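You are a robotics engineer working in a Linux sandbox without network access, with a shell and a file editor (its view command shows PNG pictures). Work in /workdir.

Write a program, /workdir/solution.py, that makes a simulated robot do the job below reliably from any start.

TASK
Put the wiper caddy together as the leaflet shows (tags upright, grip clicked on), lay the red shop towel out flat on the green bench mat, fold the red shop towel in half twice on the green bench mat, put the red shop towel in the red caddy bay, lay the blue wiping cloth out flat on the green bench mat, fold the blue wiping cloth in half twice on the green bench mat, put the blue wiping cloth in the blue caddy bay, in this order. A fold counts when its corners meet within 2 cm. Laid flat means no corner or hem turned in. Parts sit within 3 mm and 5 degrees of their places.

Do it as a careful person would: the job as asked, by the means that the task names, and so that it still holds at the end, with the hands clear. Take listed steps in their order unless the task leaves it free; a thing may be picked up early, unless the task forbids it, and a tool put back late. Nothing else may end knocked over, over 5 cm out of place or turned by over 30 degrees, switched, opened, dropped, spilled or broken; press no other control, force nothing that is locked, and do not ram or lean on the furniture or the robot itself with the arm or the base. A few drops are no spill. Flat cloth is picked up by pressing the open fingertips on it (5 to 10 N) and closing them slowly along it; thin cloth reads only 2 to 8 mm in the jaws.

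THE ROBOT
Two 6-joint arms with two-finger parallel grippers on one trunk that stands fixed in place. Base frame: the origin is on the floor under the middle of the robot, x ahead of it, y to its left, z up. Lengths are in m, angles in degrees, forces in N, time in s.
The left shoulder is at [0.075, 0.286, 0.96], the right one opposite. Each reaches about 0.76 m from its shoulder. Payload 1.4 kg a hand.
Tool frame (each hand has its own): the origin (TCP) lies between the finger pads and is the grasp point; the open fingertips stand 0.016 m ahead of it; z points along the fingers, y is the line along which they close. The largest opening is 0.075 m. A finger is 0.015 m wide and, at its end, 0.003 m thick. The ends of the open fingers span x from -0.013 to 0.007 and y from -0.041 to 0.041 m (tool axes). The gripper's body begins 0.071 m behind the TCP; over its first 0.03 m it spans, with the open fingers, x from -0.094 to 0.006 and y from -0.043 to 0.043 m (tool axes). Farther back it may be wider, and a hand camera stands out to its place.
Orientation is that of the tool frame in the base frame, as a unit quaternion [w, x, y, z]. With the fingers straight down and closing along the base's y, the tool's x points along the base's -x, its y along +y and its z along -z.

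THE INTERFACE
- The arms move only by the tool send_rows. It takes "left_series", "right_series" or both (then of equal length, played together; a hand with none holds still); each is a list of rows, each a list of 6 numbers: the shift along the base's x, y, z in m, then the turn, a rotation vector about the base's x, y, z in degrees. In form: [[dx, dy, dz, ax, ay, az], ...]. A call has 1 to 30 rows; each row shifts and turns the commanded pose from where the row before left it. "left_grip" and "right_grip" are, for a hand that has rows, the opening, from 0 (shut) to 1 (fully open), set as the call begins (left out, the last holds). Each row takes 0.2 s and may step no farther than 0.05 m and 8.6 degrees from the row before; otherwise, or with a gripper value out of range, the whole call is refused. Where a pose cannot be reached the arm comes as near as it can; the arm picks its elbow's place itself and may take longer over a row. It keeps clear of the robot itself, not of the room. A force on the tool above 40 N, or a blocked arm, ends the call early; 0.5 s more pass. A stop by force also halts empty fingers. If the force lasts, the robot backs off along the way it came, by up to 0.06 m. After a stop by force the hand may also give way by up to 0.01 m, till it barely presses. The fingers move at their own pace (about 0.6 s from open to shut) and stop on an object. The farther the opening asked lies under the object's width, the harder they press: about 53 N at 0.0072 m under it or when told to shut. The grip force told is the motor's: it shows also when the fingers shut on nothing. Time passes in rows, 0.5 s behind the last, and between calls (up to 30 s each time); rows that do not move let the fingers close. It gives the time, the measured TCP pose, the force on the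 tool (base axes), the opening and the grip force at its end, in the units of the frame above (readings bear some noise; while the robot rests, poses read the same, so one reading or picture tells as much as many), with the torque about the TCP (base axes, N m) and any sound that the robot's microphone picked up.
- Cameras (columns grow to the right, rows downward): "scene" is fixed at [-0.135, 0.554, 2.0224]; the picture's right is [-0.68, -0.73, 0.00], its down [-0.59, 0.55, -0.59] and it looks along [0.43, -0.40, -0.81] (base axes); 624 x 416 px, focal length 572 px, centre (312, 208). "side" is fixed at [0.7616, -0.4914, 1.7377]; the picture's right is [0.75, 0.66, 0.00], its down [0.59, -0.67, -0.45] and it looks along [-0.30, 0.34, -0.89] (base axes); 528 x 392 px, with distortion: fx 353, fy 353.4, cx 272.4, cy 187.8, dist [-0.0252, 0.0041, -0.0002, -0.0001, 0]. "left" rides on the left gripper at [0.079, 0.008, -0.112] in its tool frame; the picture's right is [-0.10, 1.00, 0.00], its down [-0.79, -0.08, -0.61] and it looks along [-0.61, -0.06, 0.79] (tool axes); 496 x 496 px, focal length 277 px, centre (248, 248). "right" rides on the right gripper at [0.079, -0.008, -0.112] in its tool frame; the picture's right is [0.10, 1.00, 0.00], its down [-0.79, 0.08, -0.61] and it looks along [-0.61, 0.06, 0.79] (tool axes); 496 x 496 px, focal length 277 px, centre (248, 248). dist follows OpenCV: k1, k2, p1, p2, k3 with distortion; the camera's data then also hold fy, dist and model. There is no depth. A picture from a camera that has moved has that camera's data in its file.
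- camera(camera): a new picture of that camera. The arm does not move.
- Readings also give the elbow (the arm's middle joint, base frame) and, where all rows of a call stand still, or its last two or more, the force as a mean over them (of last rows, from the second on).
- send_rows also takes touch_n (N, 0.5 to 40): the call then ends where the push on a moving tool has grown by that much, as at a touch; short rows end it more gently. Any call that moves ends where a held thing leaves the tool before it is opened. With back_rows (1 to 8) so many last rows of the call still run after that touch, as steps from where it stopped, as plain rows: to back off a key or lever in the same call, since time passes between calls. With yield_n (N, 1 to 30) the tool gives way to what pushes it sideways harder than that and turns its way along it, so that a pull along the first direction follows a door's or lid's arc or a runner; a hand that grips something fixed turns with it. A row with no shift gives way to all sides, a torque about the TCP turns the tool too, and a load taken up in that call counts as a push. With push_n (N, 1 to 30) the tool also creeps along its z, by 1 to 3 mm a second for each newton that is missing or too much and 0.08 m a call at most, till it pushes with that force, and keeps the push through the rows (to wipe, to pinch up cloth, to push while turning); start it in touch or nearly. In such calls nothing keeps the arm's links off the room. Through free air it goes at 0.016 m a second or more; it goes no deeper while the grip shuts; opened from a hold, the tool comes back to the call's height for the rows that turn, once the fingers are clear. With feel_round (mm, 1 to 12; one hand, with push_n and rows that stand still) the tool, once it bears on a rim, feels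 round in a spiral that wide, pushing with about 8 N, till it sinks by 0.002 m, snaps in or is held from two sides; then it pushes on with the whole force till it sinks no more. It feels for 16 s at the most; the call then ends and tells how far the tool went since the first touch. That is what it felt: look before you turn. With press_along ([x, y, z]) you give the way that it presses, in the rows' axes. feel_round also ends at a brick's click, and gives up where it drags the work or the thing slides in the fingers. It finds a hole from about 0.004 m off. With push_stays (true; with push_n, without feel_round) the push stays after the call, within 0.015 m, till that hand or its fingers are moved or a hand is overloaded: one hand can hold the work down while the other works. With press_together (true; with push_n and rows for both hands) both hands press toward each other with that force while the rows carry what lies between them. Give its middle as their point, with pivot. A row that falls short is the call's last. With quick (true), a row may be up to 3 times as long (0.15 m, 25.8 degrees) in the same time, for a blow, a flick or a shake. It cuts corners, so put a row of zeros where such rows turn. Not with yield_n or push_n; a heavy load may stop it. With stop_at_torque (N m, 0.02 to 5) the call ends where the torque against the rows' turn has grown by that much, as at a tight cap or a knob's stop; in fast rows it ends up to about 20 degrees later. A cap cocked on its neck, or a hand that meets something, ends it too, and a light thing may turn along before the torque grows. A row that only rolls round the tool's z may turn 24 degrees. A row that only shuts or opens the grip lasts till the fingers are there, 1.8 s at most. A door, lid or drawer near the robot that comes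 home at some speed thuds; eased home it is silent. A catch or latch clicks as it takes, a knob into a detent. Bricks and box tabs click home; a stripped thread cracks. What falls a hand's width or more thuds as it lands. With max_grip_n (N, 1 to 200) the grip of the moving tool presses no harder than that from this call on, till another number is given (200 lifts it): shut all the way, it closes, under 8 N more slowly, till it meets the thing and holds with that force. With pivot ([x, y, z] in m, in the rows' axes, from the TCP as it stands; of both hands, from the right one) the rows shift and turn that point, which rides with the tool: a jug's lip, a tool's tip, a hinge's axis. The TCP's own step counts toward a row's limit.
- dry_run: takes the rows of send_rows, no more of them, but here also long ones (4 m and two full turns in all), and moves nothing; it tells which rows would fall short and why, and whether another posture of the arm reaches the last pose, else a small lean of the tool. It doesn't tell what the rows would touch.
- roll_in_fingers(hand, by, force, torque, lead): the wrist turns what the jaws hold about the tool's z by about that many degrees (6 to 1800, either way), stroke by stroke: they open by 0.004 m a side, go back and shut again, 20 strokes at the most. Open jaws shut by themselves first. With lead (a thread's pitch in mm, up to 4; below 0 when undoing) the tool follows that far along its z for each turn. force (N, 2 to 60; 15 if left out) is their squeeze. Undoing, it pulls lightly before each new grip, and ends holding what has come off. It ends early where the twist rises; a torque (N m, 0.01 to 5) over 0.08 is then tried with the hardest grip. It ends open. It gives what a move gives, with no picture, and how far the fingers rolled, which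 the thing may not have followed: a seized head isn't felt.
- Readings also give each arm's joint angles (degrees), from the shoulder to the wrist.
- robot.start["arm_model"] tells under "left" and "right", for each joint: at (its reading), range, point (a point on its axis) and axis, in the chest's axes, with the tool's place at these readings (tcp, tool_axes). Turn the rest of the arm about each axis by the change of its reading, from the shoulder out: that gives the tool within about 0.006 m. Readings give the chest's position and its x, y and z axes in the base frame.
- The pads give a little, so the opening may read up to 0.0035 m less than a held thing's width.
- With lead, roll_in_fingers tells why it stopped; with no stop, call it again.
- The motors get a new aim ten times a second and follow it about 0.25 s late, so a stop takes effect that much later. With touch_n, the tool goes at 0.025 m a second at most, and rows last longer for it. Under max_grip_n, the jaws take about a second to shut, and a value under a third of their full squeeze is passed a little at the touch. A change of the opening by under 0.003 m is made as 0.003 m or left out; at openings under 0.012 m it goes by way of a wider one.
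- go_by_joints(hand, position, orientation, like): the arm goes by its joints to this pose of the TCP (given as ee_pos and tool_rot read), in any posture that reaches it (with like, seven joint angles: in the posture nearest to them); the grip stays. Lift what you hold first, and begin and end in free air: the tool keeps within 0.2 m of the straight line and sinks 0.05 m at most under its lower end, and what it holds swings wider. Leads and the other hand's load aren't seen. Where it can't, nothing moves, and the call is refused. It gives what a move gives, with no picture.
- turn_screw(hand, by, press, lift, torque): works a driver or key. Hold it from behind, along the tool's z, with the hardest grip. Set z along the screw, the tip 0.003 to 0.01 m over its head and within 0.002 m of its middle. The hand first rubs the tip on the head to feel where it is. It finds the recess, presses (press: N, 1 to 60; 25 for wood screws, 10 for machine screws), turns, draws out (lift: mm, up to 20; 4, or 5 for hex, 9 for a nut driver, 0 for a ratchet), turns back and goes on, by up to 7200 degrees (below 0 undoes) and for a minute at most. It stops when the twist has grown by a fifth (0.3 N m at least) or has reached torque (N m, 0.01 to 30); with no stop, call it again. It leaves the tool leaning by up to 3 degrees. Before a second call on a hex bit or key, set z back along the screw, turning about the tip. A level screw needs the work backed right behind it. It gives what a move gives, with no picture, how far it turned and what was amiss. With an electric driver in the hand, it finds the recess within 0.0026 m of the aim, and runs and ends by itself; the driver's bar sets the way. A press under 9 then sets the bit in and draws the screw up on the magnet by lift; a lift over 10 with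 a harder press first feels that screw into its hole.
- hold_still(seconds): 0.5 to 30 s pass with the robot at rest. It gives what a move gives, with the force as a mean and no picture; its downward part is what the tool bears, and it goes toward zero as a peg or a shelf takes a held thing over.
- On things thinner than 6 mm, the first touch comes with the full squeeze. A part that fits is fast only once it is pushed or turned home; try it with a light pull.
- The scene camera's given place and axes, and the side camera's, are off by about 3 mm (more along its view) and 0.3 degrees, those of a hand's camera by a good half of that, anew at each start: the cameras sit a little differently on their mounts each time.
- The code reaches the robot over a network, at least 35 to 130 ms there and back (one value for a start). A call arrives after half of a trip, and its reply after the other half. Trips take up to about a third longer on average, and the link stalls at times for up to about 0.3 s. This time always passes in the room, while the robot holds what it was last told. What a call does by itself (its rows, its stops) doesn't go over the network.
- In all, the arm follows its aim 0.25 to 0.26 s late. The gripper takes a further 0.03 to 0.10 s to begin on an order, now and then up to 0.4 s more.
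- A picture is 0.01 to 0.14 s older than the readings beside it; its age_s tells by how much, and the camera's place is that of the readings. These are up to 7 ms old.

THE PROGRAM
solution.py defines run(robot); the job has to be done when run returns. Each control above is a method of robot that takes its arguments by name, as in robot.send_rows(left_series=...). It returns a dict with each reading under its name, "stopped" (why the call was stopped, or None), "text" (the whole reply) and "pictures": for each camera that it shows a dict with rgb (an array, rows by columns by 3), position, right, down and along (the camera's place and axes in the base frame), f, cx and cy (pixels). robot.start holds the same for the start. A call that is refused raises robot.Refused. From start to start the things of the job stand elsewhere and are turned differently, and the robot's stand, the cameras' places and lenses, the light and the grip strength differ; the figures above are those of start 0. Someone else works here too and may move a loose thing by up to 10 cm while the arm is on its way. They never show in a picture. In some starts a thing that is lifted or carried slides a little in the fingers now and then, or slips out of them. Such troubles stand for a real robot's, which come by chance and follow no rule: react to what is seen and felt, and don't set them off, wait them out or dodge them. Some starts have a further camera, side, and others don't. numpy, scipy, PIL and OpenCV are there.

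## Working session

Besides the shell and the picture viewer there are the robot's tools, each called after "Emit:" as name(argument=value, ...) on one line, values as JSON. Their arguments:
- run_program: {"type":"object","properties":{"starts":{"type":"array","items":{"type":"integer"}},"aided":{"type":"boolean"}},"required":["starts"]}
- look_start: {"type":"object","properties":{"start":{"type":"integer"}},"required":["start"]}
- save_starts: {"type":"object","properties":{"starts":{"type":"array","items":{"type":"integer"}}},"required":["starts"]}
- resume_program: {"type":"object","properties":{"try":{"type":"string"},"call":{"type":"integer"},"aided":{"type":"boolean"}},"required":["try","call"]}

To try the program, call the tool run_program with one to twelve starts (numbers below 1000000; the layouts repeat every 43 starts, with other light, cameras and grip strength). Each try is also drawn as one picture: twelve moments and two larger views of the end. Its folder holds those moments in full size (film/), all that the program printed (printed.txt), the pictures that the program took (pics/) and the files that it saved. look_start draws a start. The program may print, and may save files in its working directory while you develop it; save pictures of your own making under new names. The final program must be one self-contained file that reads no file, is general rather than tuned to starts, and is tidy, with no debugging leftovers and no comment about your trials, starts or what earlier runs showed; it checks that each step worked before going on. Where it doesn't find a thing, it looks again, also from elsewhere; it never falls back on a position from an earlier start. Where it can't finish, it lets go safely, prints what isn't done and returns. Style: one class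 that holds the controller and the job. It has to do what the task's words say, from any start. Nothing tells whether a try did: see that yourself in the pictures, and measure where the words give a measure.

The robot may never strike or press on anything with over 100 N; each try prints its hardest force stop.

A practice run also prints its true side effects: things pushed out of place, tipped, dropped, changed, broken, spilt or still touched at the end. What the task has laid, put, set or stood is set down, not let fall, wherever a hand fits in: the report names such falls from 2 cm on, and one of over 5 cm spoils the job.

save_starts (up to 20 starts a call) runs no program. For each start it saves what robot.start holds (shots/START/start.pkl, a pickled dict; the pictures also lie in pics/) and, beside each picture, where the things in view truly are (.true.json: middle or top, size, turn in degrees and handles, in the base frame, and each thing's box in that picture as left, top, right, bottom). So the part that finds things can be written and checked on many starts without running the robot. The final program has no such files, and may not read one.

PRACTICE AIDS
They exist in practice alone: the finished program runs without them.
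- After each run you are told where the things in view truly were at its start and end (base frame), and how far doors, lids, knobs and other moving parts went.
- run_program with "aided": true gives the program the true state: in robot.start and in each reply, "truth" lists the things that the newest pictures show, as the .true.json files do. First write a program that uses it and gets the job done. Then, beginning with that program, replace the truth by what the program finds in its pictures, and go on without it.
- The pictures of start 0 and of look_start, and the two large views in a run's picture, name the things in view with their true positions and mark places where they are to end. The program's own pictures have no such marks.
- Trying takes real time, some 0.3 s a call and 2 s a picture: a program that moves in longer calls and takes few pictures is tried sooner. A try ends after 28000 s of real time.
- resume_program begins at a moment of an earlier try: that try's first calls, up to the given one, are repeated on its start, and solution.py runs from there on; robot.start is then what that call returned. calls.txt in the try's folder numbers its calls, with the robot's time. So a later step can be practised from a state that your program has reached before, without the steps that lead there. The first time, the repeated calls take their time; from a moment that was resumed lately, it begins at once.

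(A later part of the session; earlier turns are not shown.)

View /workdir/v/a.png

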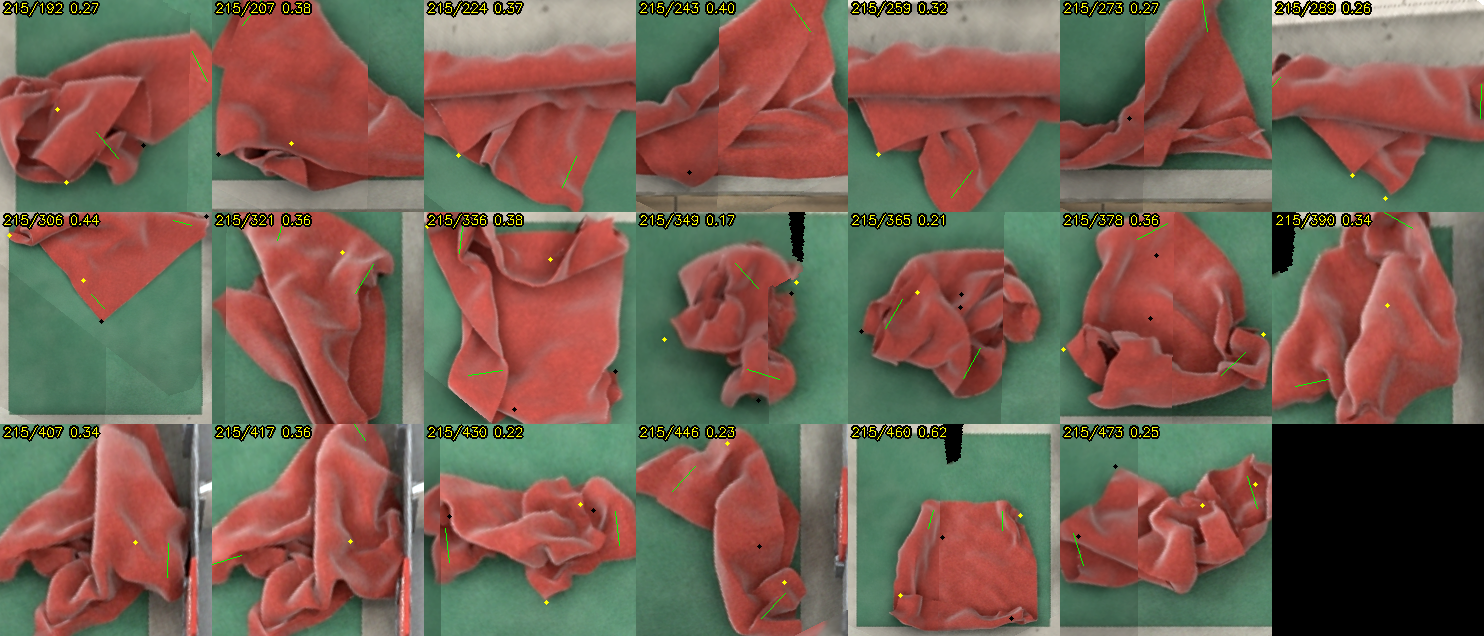

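```bash
cd /workdir; grep STOP runs/050_start*/dev.txt runs/046_start*/dev.txt | grep -v start215 | grep -v "held thing" | sed -E 's/runs.//; s/.dev.txt//; s/\|.*STOP//' | cut -c1-230; cat src/30_assembly.py
```

```text
050_start197:200 follow 15r 6s t=337  None
050_start197:270 hover 21r 5s t=471  None
050_start197:288 stroke 8r 8s t=511  stopped in row 8 (left hand): the force on the tool passed its limit at 40 N (the readings are from after the stop); the commanded pose is now the measured one
050_start197:481 follow 12r 4s t=830  None
050_start198:388 lay_out 1r 18s t=700  None
050_start199:237 hover 22r 5s t=419  None
050_start199:422 hover 27r 6s t=744  None
050_start200:234 lay_out 1r 5s t=395  None
050_start200:300 hover 22r 5s t=519  stopped in row 16 (left hand): the arm was blocked (arm near the other arm); the commanded pose is now the measured one
050_start201:273 lift_off 5r 4s t=467  None
050_start201:331 lift_off 4r 3s t=571  None
050_start201:394 lift_off 4r 3s t=678  None
050_start201:479 lift_off 4r 4s t=829  None
050_start201:530 lay_out 1r 3s t=924  stopped in row 1 (left hand): the force on the tool passed its limit at 40 N (the readings are from after the stop); the commanded pose is now the measured one
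050_start201:654 lift_off 4r 4s t=1161  None
050_start201:664 lift_off 4r 3s t=1180  None
050_start202:450 hover 20r 6s t=766  None
050_start203:569 lift_off 5r 4s t=988  None
050_start203:643 lay_out 1r 4s t=1136  None
050_start219:483 lay_out 1r 6s t=851  None
050_start219:503 hover 22r 5s t=887  stopped in row 15 (left hand): the arm was blocked (arm near the other arm); the commanded pose is now the measured one
050_start223:329 lay_out 1r 6s t=560  None
050_start223:364 lay_out 1r 5s t=624  None
050_start223:393 lay_out 1r 7s t=676  None
050_start223:545 lay_out 1r 4s t=909  None
050_start223:574 lay_out 1r 4s t=967  None
050_start226:280 lay_out 1r 6s t=506  None
050_start226:372 hover 18r 4s t=684  None
050_start226:454 let_go 1r 7s t=855  None
050_start226:643 hover 21r 8s t=1193  stopped in row 19 (left hand): the arm was blocked (arm near the other arm); the commanded pose is now the measured one
046_start105:140 lay_out 1r 6s t=246  None
046_start105:172 lay_out 1r 6s t=300  None
046_start105:200 lay_out 1r 5s t=347  None
046_start107:114 lay_out 1r 5s t=224  None
046_start107:315 lay_out 1r 6s t=577  None
046_start87:163 follow 2r 4s t=294  stopped in row 2 (left hand): the force on the tool passed its limit at 46 N (the readings are from after the stop); the commanded pose is now the measured one
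046_start87:285 survey 7r 2s t=488  None

    # ------------------------------------------------------------ finding and taking the parts

    def gap_to_things(self, hand, pose, opening, but=None):
        """The least distance from a hand to the caddy and the parts, and from all but its fingers to the bench."""
        centres, radii = (values[6:] for values in self.balls(hand, pose))
        jaws = jaw_points(pose, opening)
        boxes = [(compose(self.caddy, (np.array(foot), np.eye(3))), size) for foot, size in CADDY_WALLS]
        boxes += [(self.leaflet, LEAFLET_SIZE)] + [(place, PART_SIZE[name]) for name, place in self.parts.items() if name != but]
        return min((centres[:, 2] - radii).min(),
                   *(min(box_gap(jaws, *box).min(), (box_gap(centres, *box) - radii).min()) for box in boxes))

    def fly(self, goals, height=0.15, **options):
        """Move the hands to their poses over the top of everything on the bench."""
        return self.move({hand: [(at_height(position, max(position[2], height)), rotation)
                                 for position, rotation in (self.aim(hand), goal)] + [goal]
                          for hand, goal in goals.items()}, **options)

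    def places_on_bench(self, low, high, step):
        """A grid of points on the bench, the mat and the caddy's floor, and how far outside the caddy each lies."""
        places = level_grid(low, high, step, 0.0).reshape(-1, 3)
        outside = (abs(carried(inverse(self.caddy), places)[:, :2]) - CADDY_HALF).max(1)
        places[:, 2] = np.where(outside < 0, PATCH_TOP, MAT_TOP * (abs(places).max(1) < MAT_HALF))
        return places, outside

    def find_part(self, name):
        """Search the bench for a part, and make sure of it from close by; gives the close views."""
        places, outside = self.places_on_bench((-0.18, -0.59), (0.45, 0.2), 0.004)
        beyond = carried(inverse(self.leaflet), places)
        left = (beyond[:, 0] < 0.02) | (abs(beyond[:, 1]) > LEAFLET_SIZE[1] / 2 - 0.02)
        in_the_open = (beyond[:, 0] < -0.01) | (beyond[:, 1] < -0.35)
        for attempt in range(4):
            if attempt or not self.overview:
                self.overview = []
                for target, yaw in OVERVIEW:
                    self.fly({'right': self.view_pose('right', target, 0.4, yaw + 12 * attempt, 26)}, openings={'right': 0.0})
                    self.overview.append(self.look('right'))
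            for roll, where in ((0, places[left & (outside > 0.01)] + PART_FOOT[name] * Z),
                                (PART_ROLLS[name][0], places[left & in_the_open])):
                place = search_part(name, self.overview, where, roll)[0]
                views = self.inspect_part(name, place)
                if views:
                    return views
                if attempt:
                    left &= length((places - carried(place, PART_SIZE[name][2] / 2 * Z))[:, :2]) > 0.03
        raise RuntimeError(f'the {name} is not to be found')

    def inspect_part(self, name, place):
        """Fix a part's pose, standing or fallen, from two close views; gives them, or None if the part is not there."""
        views = []
        middle = carried(place, PART_SIZE[name][2] / 2 * Z)
        for off in (-45, 15):
            self.fly({'right': self.view_pose('right', middle * [1, 1, 2], 0.24, self.bearing('right', middle) + off, 28)},
                     openings={'right': 0.03})
            views.append(self.look('right'))
        place, match = search_part(name, views, self.places_on_bench(middle - 0.015, middle + 0.015, 0.003)[0] + PART_FOOT[name] * Z)
        near = self.places_on_bench(middle - 0.03, middle + 0.03, 0.004)[0]
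        fits = [(*search_part(name, views, near, roll), roll) for roll in PART_ROLLS[name]]
        fallen, fallen_match, _ = max(fits, key=lambda fit: fit[1] + 0.04 * (fit[2] > 75))
        say('INSPECT', name, round(match, 2), place[0].round(3), round(heading(place[1][:, 0])), [round(float(f[1]), 2) for f in fits], self.truly(name))
        if fallen_match > max(match + 0.02, PART_MATCH + 0.18 * (name == 'divider')) and fallen[1][2, 2] < 0.96:
            place = lettering_up(name, views, fallen) if 'tag' in name else fallen
            say('FALLEN', carried(place, PART_SIZE[name][2] / 2 * Z).round(3), place[1][:, 0].round(2), place[1][:, 2].round(2))
        elif match < PART_MATCH:
            return None
        self.parts[name] = place
        return views

    def plan_grasp(self, name):
        """The right hand's most upright pose, and its opening, for taking a part across its thickness."""
        place, size = self.parts[name], PART_SIZE[name]
        if name == 'grip':
            choices = itertools.product(range(-24, 65, 4), range(-32, 33, 4), (0, 15, -15, 30, -30, 42, -42, 54, -54),
                                        (0, 0.015, 0.028), (0.021, 0.016, 0.01))
        else:
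            choices = itertools.product(range(-24, 67, 3), [0], range(-15, 16, 5), (0, 0.008, 0.015), (0.48 * size[2], 0.027))
        choices = sorted(choices, key=lambda c: np.hypot(c[0], 1.5 * c[1]) + abs(c[2]) + 700 * c[3] - 2500 * c[4])
        for (lean, roll, skew, nearer, overlap), way in itertools.product(choices, (0, 180)):
            rotation = turn(Z, way + skew) @ turn(X, roll) @ hand_rotation(0, lean)
            tips = at_height(0.006 * rotation[:, 2] - nearer * toward(way), size[2] - overlap)
            pose = compose(place, (tips - FINGERTIP * rotation[:, 2], rotation))
            if arm_joints('right', compose(self.bench, pose))[1] < -0.12:
                continue
            path = [pose, shifted(pose, 0.03 * Z), shifted(pose, -0.02 * pose[1][:, 2])]
            if min(self.room('right', p) for p in path) > 3:
                opening = next((width for width in np.arange(size[1] + 0.015, FULL_OPENING, 0.004)
                                if box_gap(jaw_points(pose, width), place, size).min() > 0.003), None)
                if (opening and jaw_points(pose, opening)[:, 2].min() > 0.003
                        and all(self.gap_to_things('right', p, opening, name) > 0.003 for p in path)):
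                    say('GRASP', name, lean, roll, skew, nearer, overlap, way, round(opening, 3))
                    return pose, opening
        raise RuntimeError(f'the {name} is out of reach')

    def holds_part(self, name):
        return -0.0036 < self.opening('right') - PART_SIZE[name][1] < 0.006

    def take_part(self, name, views, wary):
        """Grasp a part and lift it clear; gives its pose in the right hand, or None if that failed.
        When wary, the hand stays off unless its last look shows the part still there."""
        grasp, opening = self.plan_grasp(name)
        back = -grasp[1][:, 2]
        self.fly({'right': shifted(grasp, 0.02 * back + 0.035 * Z)}, openings={'right': opening}, max_grip_n=200)
        views = views + [self.look('right')]
        planned = self.parts[name]
        say('LAST', fit_standing_part(name, views[-1:], planned)[1])
        if wary and fit_standing_part(name, views[-1:], planned)[1] < PART_MATCH / 2:
            return None
        place = fit_standing_part(name, views, planned)[0]
        grasp = compose(place, compose(inverse(planned), grasp))
        self.move({'right': shifted(grasp, 0.02 * back + 0.012 * Z)}, speed=0.06)
        self.move_on({'right': grasp}, speed=0.04)
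        held = compose(inverse(self.pose('right')), place)
        self.set_fingers({'right': 0.0})
        self.report(name)
        if self.holds_part(name) and abs(held[1][1, 0]) < 0.35:
            if self.shift(['right'], 0.035 * Z, speed=0.05) and self.holds_part(name):
                del self.parts[name]
                return held
        self.set_fingers({'right': self.opening('right') + 0.015})
        self.shift(['right'], 0.02 * back + 0.03 * Z, speed=0.08)
        return None

    def take_fallen(self, hand, name):
        """Grasp a fallen part in any way, the right hand rather from its top and the left from its foot;
        gives its pose in the hand, or None if that failed."""
        place, choices = self.parts[name], []
        floor = min(carried(place, part_pieces(name, fallen=True)[0])[:, 2].min(), PATCH_TOP)
        for (point, across, width), way, lean in itertools.product(part_holds(name), (1, -1), range(-55, 56, 5)):
            closing, opening = way * place[1] @ across, min(width + 0.017, FULL_OPENING)
            down = unit(closing[2] * closing - Z)
            rotation = np.c_[np.cross(closing, down), closing, down] @ turn(Y, lean)
            pose = carried(place, point) - (FINGERTIP - 0.005 - PART_SIZE[name][1] / 4) * rotation[:, 2], rotation
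            sunk = max(0, floor - jaw_points(pose, opening)[:, 2].min())
            if sunk < 0.009 and down[2] < -0.6:
                cost = (rotation[2, 2] + place[1][:, 2] @ rotation @ [0, 0.01, -0.28 * SIDE[hand]]
                        + (pose[0] - place[0]) @ rotation[:, 0] / 2)
                choices.append((cost, shifted(pose, sunk * Z), opening))
        for _, grasp, opening in sorted(choices, key=lambda choice: choice[0]):
            path = [shifted(grasp, -back * grasp[1][:, 2]) for back in (0.04, 0.014, 0)]
            if all(self.room(hand, pose) > 3 and self.gap_to_things(hand, pose, opening, name) > 0.001 for pose in path):
                break
        else:
            return self.slide_clear(name)
        say('RESCUE', hand, name, self.wrist_state(hand, grasp).round(), opening)
        self.fly({hand: path[0]}, openings={hand: opening}, max_grip_n=200)
        self.move({hand: path[1]}, speed=0.06)
        self.press({hand: grasp}, 1.0)
        held = compose(inverse(self.pose(hand)), place)
        self.set_fingers({hand: 0.0})
        if self.opening(hand) > 0.001:
            del self.parts[name]
            return held
        self.move({hand: path[0]}, openings={hand: opening})
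        return None

    def slide_clear(self, name):
        """Set the right fingertips on a fallen part, and slide it toward the middle of the mat, or of the bay that it lies in."""
        middle = carried(self.parts[name], PART_SIZE[name][2] / 2 * Z)
        within = carried(inverse(self.caddy), middle)
        goal = carried(self.caddy, np.sign(within[0]) * 0.09 * X) if np.all(abs(within[:2]) < CADDY_HALF) else -0.03 * Y
        way = turn(Z, self.random.uniform(-45, 45)) @ (goal - middle) * [1, 1, 0]
        points = [middle + 0.008 * unit(way), middle + (0.008 + min(length(way), 0.06)) * unit(way)]
        for lean, off in sorted(itertools.product(range(-20, 61, 10), range(-105, 106, 15)), key=lambda c: abs(c[0]) + abs(c[1]) / 4):
            rotation = hand_rotation(self.bearing('right', middle) + off, lean)
            path = [(point + PART_SIZE[name][1] / 2 * Z - FINGERTIP * rotation[:, 2], rotation) for point in points]
            if all(self.room('right', pose) > 3 and self.gap_to_things('right', pose, 0, name) > 0.002 for pose in path):
                say('SLIDE', name, lean, off, way.round(3))
                self.fly({'right': shifted(path[0], 0.1 * Z)})
                self.stroke({'right': path}, 0.0, 3.0)
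                self.parts[name] = shifted(self.parts[name], 0.7 * (points[1] - points[0]))
                return None
        raise RuntimeError(f'the {name} has fallen where it cannot be reached')

    def hand_over(self, name):
        """Tip up a part that lies on the mat with the left hand, and take it with the right;
        gives its pose in that hand, or None if that failed."""
        self.park('right')
        held = self.take_fallen('left', name)
        if not held:
            self.park('left')
            return None
        place = np.array([-0.02, 0.02, {'divider': 0.008, 'grip': 0.06}.get(name, 0.04)]), turn(X, 40 if name == 'grip' else 50)
        poses = [compose(place, inverse(compose(held, (np.zeros(3), turn(Z, way))))) for way in (0, 180)]
        pose = min(poses, key=lambda pose: pose[1][2, 2])
        self.move({'left': pose}, speed=0.04, spin=18)
        self.report(name)
        if self.opening('left') > 0.012:
            grasp = shifted(compose(place, top_grasp(name)), self.pose('left')[0] - pose[0] + 0.005 * (name != 'divider') * place[1][:, 2])
            self.fly({'right': shifted(grasp, -0.05 * grasp[1][:, 2])}, openings={'right': PART_SIZE[name][1] + 0.028})
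            self.move({'right': grasp}, speed=0.05)
            say('HANDOVER', self.arm_gap({}), self.wrist_state('left', pose).round()); self.report(name)
            self.set_fingers({'right': 0.0})
        self.set_fingers({'left': self.opening('left') + 0.016})
        self.shift(['left'], -0.06 * pose[1][:, 2], speed=0.08)
        self.park('left')
        return self.show_part(name, inverse(top_grasp(name))) if self.holds_part(name) else None

    def set_on_mat(self, name, held, roll):
        """Set the part in the right hand down on the mat with its top rolled so far toward the right,
        or as nearly so as the hand can."""
        opening = self.opening('right')
        choices = itertools.product(range(-130, 131, 5), range(-180, 180, 10), (0, 180))
        for off, yaw, way in sorted(choices, key=lambda choice: 20 * abs(choice[0]) + abs(choice[1])):
            rotation = turn(Z, yaw) @ turn(X, roll + off) @ turn(Z, way)
            place = shifted(resting(name, rotation), np.array([0, -0.03, MAT_TOP]))
            pose = compose(place, inverse(held))
            if pose[1][2, 2] < -0.36 and self.room('right', pose) > 3 and self.trunk_gap('right', pose) > 0.02:
                pose = shifted(pose, max(0, MAT_TOP - jaw_points(pose, opening)[:, 2].min()) * Z)
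                if self.gap_to_things('right', pose, opening) > 0.002:
                    break
        say('SETDOWN', name, off, yaw, self.wrist_state('right', pose).round())
        self.fly({'right': shifted(pose, 0.012 * Z)})
        if self.opening('right') > 0.001:
            self.move_on({'right': shifted(pose, -0.002 * Z)}, speed=0.03)
            self.report(name)
            self.set_fingers({'right': opening + 0.014})
            self.shift(['right'], -0.04 * pose[1][:, 2] * [1, 1, pose[1][2, 2] < -0.6], speed=0.08)
            self.parts[name] = place

    def handy_place(self, height):
        """An upright pose over the mat that the right hand reaches with ease."""
        return np.array([0.41 - self.bench[0][0], -0.08, height]), np.eye(3)

    def take_anew(self, name, held):
        """Stand the plate in the right hand on the mat and slide the loosened fingers round to a hold
        with which it can be seated; gives its new pose in the hand."""
        lean = next((lean for lean in range(0, 31, 6) if self.can_seat(name, inverse(top_grasp(name, lean - 4)))), 36)
        place = self.handy_place(MAT_TOP)
        pose = compose(place, inverse(self.held_for(place, held)))
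        self.fly({'right': shifted(pose, 0.012 * Z)}, CARRY_HEIGHT)
        if self.holds_part(name):
            self.move_on({'right': shifted(pose, -0.001 * Z)}, speed=0.03)
            place = at_height(compose(self.pose('right'), held)[0], MAT_TOP), place[1]
            self.set_fingers({'right': PART_SIZE[name][1] + 0.006})
            self.move({'right': compose(place, top_grasp(name, lean))}, speed=0.04, spin=25)
            held = compose(inverse(self.pose('right')), place)
            self.set_fingers({'right': 0.0})
            say('ANEW', lean); self.report(name, held)
        return held

    # ------------------------------------------------------------ putting the caddy together

    def seat_of(self, name):
        """Where a part belongs."""
        position, yaw = PART_SEAT[name]
        return compose(self.caddy, (np.array(position), turn(Z, yaw)))

    def held_for(self, place, held):
        """How the hand holds a part, counted that way round in which it best reaches a place with it."""
        across = np.sign(held[1][1, 1]) * Y
        held = held[0] * [1, 0, 1], from_rotvec(np.cross(held[1][:, 1], across)) @ held[1]
        return max((compose(held, (np.zeros(3), turn(Z, way))) for way in (0, 180)),
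                   key=lambda held: self.room('right', compose(place, inverse(held))))

    def show_part(self, name, held):
        """Hold a part over the mat, and give its pose in the hand as both hands' cameras show it."""
        place = self.handy_place(0.04)
        held = self.held_for(place, held)
        self.fly({'right': compose(place, inverse(held)), 'left': self.view_pose('left', place[0], 0.36, -70, 50)}, CARRY_HEIGHT)
        views = [self.look(hand) for hand in HANDS]
        self.park('left')
        tool, pieces = views[1]['tool'], part_pieces(name, fallen=True)
        slides = [compose(tool, compose((np.array([x, 0, z]), turn(Y, angle)), held)) for angle in range(-75, 76, 5)
                  for x in np.arange(-0.018, 0.019, 0.003) for z in np.arange(-0.012, 0.031, 0.003)]
        slid = slides[outline_match(name, pieces, views, [np.array(values) for values in zip(*slides)], 3.0).argmax()]
        fits = [fit_part(name, pieces, views, pose, np.array([0.003, 0.001, 0.003, 0.01, 0.04, 0.01]))
                for pose in (compose(tool, held), slid)]
        say('INHAND', name, [round(float(f[1]), 2) for f in fits], *[((compose(inverse(compose(tool, held)), f[0])[0] * 1000).round(1), np.degrees(to_rotvec(compose(tool, held)[1].T @ f[0][1])).round(1)) for f in fits])
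        place, match = fits[int(fits[1][1] > fits[0][1] + 0.04)]
        return compose(inverse(tool), place) if match > PART_MATCH - 0.1 else held

    def seating_pose(self, name, held, along, aside, height, rise=0.0):
        """The tool's pose with the part it holds so far from its seat, and one end of the part higher by rise."""
        seat, corner, tilt = self.seat_of(name), PART_SIZE[name][0] / 2 * X, from_rotvec(rise / PART_SIZE[name][0] * Y)
        return compose(compose(seat, (corner + [along, aside, height] - tilt @ corner, tilt)), inverse(held))

    def can_seat(self, name, held):
        """Whether the arm has the reach, and the hand the room, to seat a part that is held so."""
        tool = partial(self.seating_pose, name, self.held_for(self.seat_of(name), held), 0, 0)
        above, inside = tool(PART_MOUTH[name] + 0.005, 0.012 * (name != 'grip')), tool(PART_MOUTH[name] - 0.014)
        return (self.room('right', above) > 1 and self.gap_to_things('right', inside, 0.01) > 0.001
                and (name != 'grip' or held[1][2, 2] < -0.993))

    def fit_in(self, name, held):
        """Carry the part in the right hand to its seat and put it in; tells whether it went in."""
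        held = self.held_for(self.seat_of(name), held)
        tool, mouth = partial(self.seating_pose, name, held), PART_MOUTH[name]

        def offset():
            return carried(inverse(self.seat_of(name)), compose(self.pose('right'), held)[0])

        def down_to(height):
            off = offset()
            return self.holds_part(name) and off[2] < height and abs(off[1]) < 0.0045 and abs(off[0]) < 0.0065

        self.fly({'right': tool(0, 0, mouth + 0.025)}, CARRY_HEIGHT)
        if not self.holds_part(name):
            return False
        self.parts[name] = compose(self.pose('right'), held)
        moved = self.look('right')['caddy moved']
        del self.parts[name]
        if moved:
            return False
        self.report(name, held)
        if name == 'grip':
            self.move({'right': tool(0, 0, mouth + 0.01)}, speed=0.05)
            self.move_on({'right': tool(0, 0, mouth + 0.003)}, speed=0.03)
            self.report(name, held)
            self.move_on({'right': tool(0, 0, mouth - 0.009)}, speed=0.03)
            self.report(name, held)
            rim = offset()[2]
            for along in (0, 0.0025, -0.0025, 0.005, -0.005):
                if not down_to(mouth - 0.005) and self.holds_part(name):
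                    self.move({'right': [tool(along, 0.003, rim + 0.003), tool(along, 0.003, rim - 0.003),
                                         tool(along, -0.006, rim - 0.005), tool(along, 0.001, rim - 0.012)]}, speed=0.02)
                    self.report(name, held)
            went_in = down_to(mouth - 0.005) and self.push_home(shifted(self.pose('right'), -offset()[2] * Z))
            self.report(name, held)
        else:
            lead, wall = (0.0035, 0.0) if name == 'divider' else (0.006, 0.005)
            self.move({'right': tool(-lead, wall, mouth + 0.011, 0.012)}, speed=0.05)
            self.move_on({'right': tool(-lead, wall, mouth + 0.005, 0.012)}, speed=0.03)
            self.report(name, held)
            self.move_on({'right': [tool(-lead, -wall, mouth + 0.005, 0.012), tool(-lead, -wall, mouth - 0.006, 0.012),
                                    tool(0.005, -wall, mouth - 0.006, 0.012), tool(0.004, -wall, mouth - 0.008),
                                    tool(0, 0, mouth - 0.014)]}, speed=0.02, spin=8)
            self.report(name, held)
            lowest = next((h for h in np.arange(-0.003, mouth - 0.014, 0.002)
                           if self.gap_to_things('right', tool(0, 0, h), 0.01) > 0.001), mouth - 0.014)
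            went_in = down_to(mouth - 0.007) and self.move({'right': tool(0, 0, lowest)}, speed=0.03) and down_to(max(lowest, 0) + 0.007)
            self.report(name, held)
        if not went_in:
            self.move({'right': tool(0, 0, mouth + 0.02)}, speed=0.04)
        return went_in

    def push_home(self, pose):
        """Push straight down from a pose, ever harder, until a click is heard; tells whether it was."""
        for force in (14, 22, 30):
            self.move({'right': self.pushing('right', pose, -force * Z)}, speed=0.04, rest=1)
            clicked = bool(re.search(r'heard:.*(snap|click)', self.reading['text']))
            if clicked or self.reading['stopped']:
                break
        self.move({'right': pose}, speed=0.08)
        return clicked

    def sits_home(self, name):
        """Whether a part is seen in its seat; its pose is noted if it is seen at all."""
        seat, views = self.seat_of(name), []
        top = carried(seat, PART_SIZE[name][2] * Z)
        for yaw, slant in ((65, 55), (95, 50)) if 'tag' in name else ((-35, 35), (35, 35)):
            self.fly({'right': self.view_pose('right', top, 0.24, yaw, slant)}, openings={'right': 0.03})
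            views.append(self.look('right'))
        seat = self.seat_of(name)
        place, match = fit_part(name, part_pieces(name, 0.05), views, seat, np.array([0.002, 0.001, 0.005, 0.01, 0.05, 0.01]))
        off = compose(inverse(seat), place)
        say('SEAT', name, round(match, 2), (off[0] * 1000).round(1), np.degrees(to_rotvec(off[1])).round(1))
        if match < PART_MATCH - 0.12:
            del self.parts[name]
            return False
        home = off[0][2] < 0.006 and length(to_rotvec(off[1])) < 0.14
        self.parts[name] = seat if home else place
        return home

    def put_in(self, name, held):
        """Put the part in the right hand in its seat, after a miss with a new look at both; tells whether it sits home."""
        for _ in range(4):
            if not self.can_seat(name, held):
                if name == 'grip':
                    break
                held = self.take_anew(name, held)
            if self.holds_part(name) and self.fit_in(name, held):
                self.set_fingers({'right': PART_SIZE[name][1] + 0.012})
                self.shift(['right'], 0.05 * Z, speed=0.08)
                self.parts[name] = self.seat_of(name)
                return self.sits_home(name)
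            if self.holds_part(name):
                self.find_caddy()
                held = self.show_part(name, held)
            if not self.holds_part(name):
                return False
        self.set_on_mat(name, held, 0 if name == 'grip' else 90)
        return False

    def assemble(self, name):
        """Fetch a part and put it in its seat, setting it upright first if it has fallen."""
        views = self.find_part(name)
        for attempt in range(12):
            self.mark('found')
            position, top = self.parts[name][0], self.parts[name][1][:, 2]
            if top[2] > 0.96:
                held, ready = self.take_part(name, views, attempt % 2 == 0), True
            elif length(position) < 0.09 and top[1] < -0.75:
                held, ready = self.hand_over(name), True
            else:
                held, ready = self.take_fallen('right', name), False
            if held and not ready:
                self.set_on_mat(name, held, PART_ROLLS[name][0])
            elif held and self.put_in(name, held):
                return
            views = name in self.parts and self.inspect_part(name, self.parts.pop(name))
            if not views:
                self.overview = []
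                views = self.find_part(name)
        raise RuntimeError(f'the {name} does not go into its place')
```

```bash
cd /workdir; wc src/*.py; cat src/40_cloth.py
```

```text
   547   3546  27044 src/10_head.py
   141   1078   8250 src/15_parts.py
   413   2536  23438 src/20_core.py
   404   2703  24874 src/30_assembly.py
   144    998   8813 src/40_cloth.py
   406   2848  25332 src/50_fold.py
    26    154   1378 src/60_job.py
     4      3     45 src/90_run.py
  2085  13866 119174 total

    # ------------------------------------------------------------ finding and pinching cloth

    def survey(self, colour):
        """The shape of a cloth on the mat, from both hands' cameras."""
        self.move({hand: self.within_reach(hand, (np.array([-0.13, 0.13 * SIDE[hand], 0.33]),
                                                  hand_rotation(-20 * SIDE[hand])), 4.0) for hand in HANDS},
                  openings=dict.fromkeys(HANDS, 0.0))
        views = [self.look(hand) for hand in HANDS]
        if views[1]['caddy moved']:
            self.find_caddy()
        return self.whole_cloth(colour, views)

    def whole_cloth(self, colour, views):
        """The cloth's shape, with further looks at whatever part of it the views miss; None if it is nowhere
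        to be seen but on its bay's floor, which has its colour."""
        places = [(-0.08, 0.33), (0.17, 0.33), (0.0, 0.0), self.caddy[0][:2], (0.05, 0.45), (0.2, 0.1)]
        alike = [box_corners(bay_floor(self.caddy, colour), np.r_[2 * PATCH_HALF, 0]),
                 box_corners(self.seat_of(colour + ' tag'), PART_SIZE[colour + ' tag'])]
        for place in places + [None]:
            cloth = cloth_shape(colour, [{**view, colour: view[colour] > covered(view, alike)} for view in views])
            if place is None or cloth and len(cloth['unseen']) < 4:
                return cloth
            if cloth:
                place = 0.7 * cloth['unseen'][len(cloth['unseen']) // 2] + 0.3 * cloth['middle']
            hand = 'left' if place[1] > -0.02 else 'right'
            self.move({hand: self.view_pose(hand, at_height(place, 0), 0.4), OTHER[hand]: self.park_pose(OTHER[hand])})
            views.append(self.look(hand))

    @staticmethod
    def on_cloth(point, rotation):
        """The pose at which the fingertips' lowest edge lies on flat cloth at a point."""
        height = CLOTH_TOP + max(-0.007 * rotation[2, 0], 0.013 * rotation[2, 0])
        return at_height(point, height) - FINGERTIP * rotation[:, 2], rotation

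    def over_cloth(self, hand, point, height, yaw, lean, tilt=np.zeros(3)):
        """A pose with the fingertips at a height over flat cloth, leaning less where the trunk is in the way."""
        for lean in np.arange(lean, -31, -5):
            pose = shifted(self.on_cloth(point, tipped(tilt) @ hand_rotation(yaw, lean)), height * Z)
            pose = self.within_reach(hand, pose, 2.0, FINGERTIP)
            if self.trunk_gap(hand, pose) > 0.027:
                break
        return pose

    def stances(self, hand, choices, opening):
        """For choices of (cost, yaw, points): the ways to set both fingertips level on the cloth
        at those points, as (cost, poses, the arm's balls at each), cheapest first."""
        found = []
        for (cost, yaw, points), lean in itertools.product(choices, range(-30, 51, 10)):
            poses = [self.on_cloth(point, hand_rotation(yaw, lean)) for point in points]
            if arm_joints(hand, compose(self.bench, poses[0]))[1] > -0.2:
                room = min(self.room(hand, pose) for pose in poses)
                if room > 3:
                    found.append((cost + (lean / 22) ** 2 + max(0, 12 - room) / 10, poses))
        clear = ((cost, poses, [self.balls(hand, pose) for pose in poses])
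                 for cost, poses in sorted(found, key=lambda stance: stance[0])
                 if all(self.trunk_gap(hand, pose) > 0.035 and self.gap_to_things(hand, pose, opening) > 0.008 for pose in poses))
        return list(itertools.islice(clear, 45))

    def pinch_stances(self, hand, cloth, target, width, yaw=None):
        """The stances for pinching near a target, with the ridge along yaw if that is given."""
        ahead = self.bearing(hand, at_height(target, 0))
        first = ahead if yaw is None else ahead + wrap(yaw - ahead, 180)
        choices = []
        for off in range(-165, 181, 15):
            spot = pinch_spot(cloth, target, first + off, width)
            cost = length(spot - target) / 0.012 + abs(off) / 120 + (0 if yaw is None else abs(wrap(off, 180)) / 14)
            choices.append((cost, first + off, [spot]))
        return self.stances(hand, choices, width)

    @staticmethod
    def best_stance(stances, gap=0.03):
        """Of each hand's stances the cheapest that keep the arms apart: their poses (None if there are none) and cost."""
        for chosen in sorted(itertools.product(*stances.values()), key=lambda chosen: sum(stance[0] for stance in chosen)):
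            if len(chosen) == 1 or min(map(ball_gap, chosen[0][2], chosen[1][2])) > gap:
                return {hand: stance[1] for hand, stance in zip(stances, chosen)}, sum(stance[0] for stance in chosen)
        return None, np.inf

    def stroke(self, paths, opening, force):
        """Press the fingertips on the cloth at the first of each hand's poses, and slide it through the others."""
        say('STROKE', opening, {h: self.wrist_state(h, p[0]).round().tolist() for h, p in paths.items()})
        self.plan({hand: path[0] for hand, path in paths.items()})
        ways = {hand: unit(path[-1][0] - path[0][0]) for hand, path in paths.items()}
        if not self.hover({hand: shifted(path[0], -0.015 * ways[hand]) for hand, path in paths.items()}, opening):
            return False
        trail = {hand: self.trail(hand) for hand in paths}
        self.press({hand: path[0] for hand, path in paths.items()}, force)
        say('STROKE on', [((self.pose(h)[0] - paths[h][0][0]) * 1000).round() for h in paths])
        self.move({hand: [shifted(self.pushing(hand, pose, force * (0.9 * ways[hand] - Z)), trail[hand]) for pose in path[1:]]
                   for hand, path in paths.items()}, speed=0.06)
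        lack = {hand: np.clip((path[-1][0] - self.pose(hand)[0]) @ ways[hand], 0, 0.015) for hand, path in paths.items()}
        if max(lack.values()) > 0.003:
            self.move({hand: shifted(self.aim(hand), lack[hand] * ways[hand]) for hand in paths}, speed=0.05)
        say('STROKE off', [((self.pose(h)[0] - paths[h][-1][0]) * 1000).round() for h in paths])
        self.lift_off(paths)
        return True

    def lift_off(self, hands):
        self.move({hand: [shifted(self.pose(hand), rise * Z) for rise in (0.012, 0.06)] for hand in hands}, speed=0.12)

    def hover(self, poses, opening):
        """Bring the hands to just above poses on the bench."""
        height = max(0.1, min(self.pose(hand)[0][2] for hand in poses) - 0.18)
        return self.move({hand: [shifted(pose, height * Z), shifted(pose, 0.014 * Z)] for hand, pose in poses.items()},
                         openings=dict.fromkeys(poses, opening), max_grip_n=200)

    def holds_cloth(self, hands):
        return all(0.0008 < self.opening(hand) < 0.025 for hand in hands)

    def press(self, poses, force):
        """Set the fingertips down at the poses and press on the bench."""
        trail = {hand: self.aim(hand)[0] - self.pose(hand)[0] for hand in poses}
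        return self.move({hand: [shifted(pose, trail[hand]), shifted(self.pushing(hand, pose, -force * Z), trail[hand])]
                          for hand, pose in poses.items()}, speed=0.035)

    def pinch(self, poses, middle, width=PINCH_WIDTH):
        """Press the open fingertips on the cloth and close them, after a miss again nearer its middle;
        tells whether every hand has caught it."""
        poses, empty = dict(poses), list(poses)
        if not self.hover(poses, width):
            return False
        for attempt in range(3):
            self.press({hand: poses[hand] for hand in empty}, PINCH_FORCE)
            self.set_fingers(dict.fromkeys(empty, 0.0))
            empty = [hand for hand in poses if not self.holds_cloth([hand])]
            if not empty or attempt == 2:
                break
            self.move({hand: shifted(poses[hand], 0.02 * Z) for hand in empty}, openings=dict.fromkeys(empty, 0.015))
            for hand in empty:
                poses[hand] = shifted(poses[hand], 0.006 * unit(at_height(middle - poses[hand][0][:2], 0)))
            self.move({hand: [shifted(poses[hand], rise * Z) for rise in (0.03, 0.014)] for hand in empty},
                      openings=dict.fromkeys(empty, width + 0.004 * attempt))
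        self.move({hand: shifted(pose, 0.03 * Z) for hand, pose in poses.items()}, speed=0.1, openings=dict.fromkeys(poses, 0.0))
        return self.holds_cloth(poses)

    def let_go(self, hands, width=0.03):
        self.set_fingers(dict.fromkeys(hands, width))
        self.shift(hands, 0.08 * Z)

    def put_down(self, hands):
        """Give up a grip: lower whatever cloth the hands hold, and let go of it."""
        self.move({hand: shifted(self.pose(hand), (0.012 - self.tips(hand)[2]) * Z) for hand in hands}, speed=0.08)
        self.let_go(hands)
        return False
```

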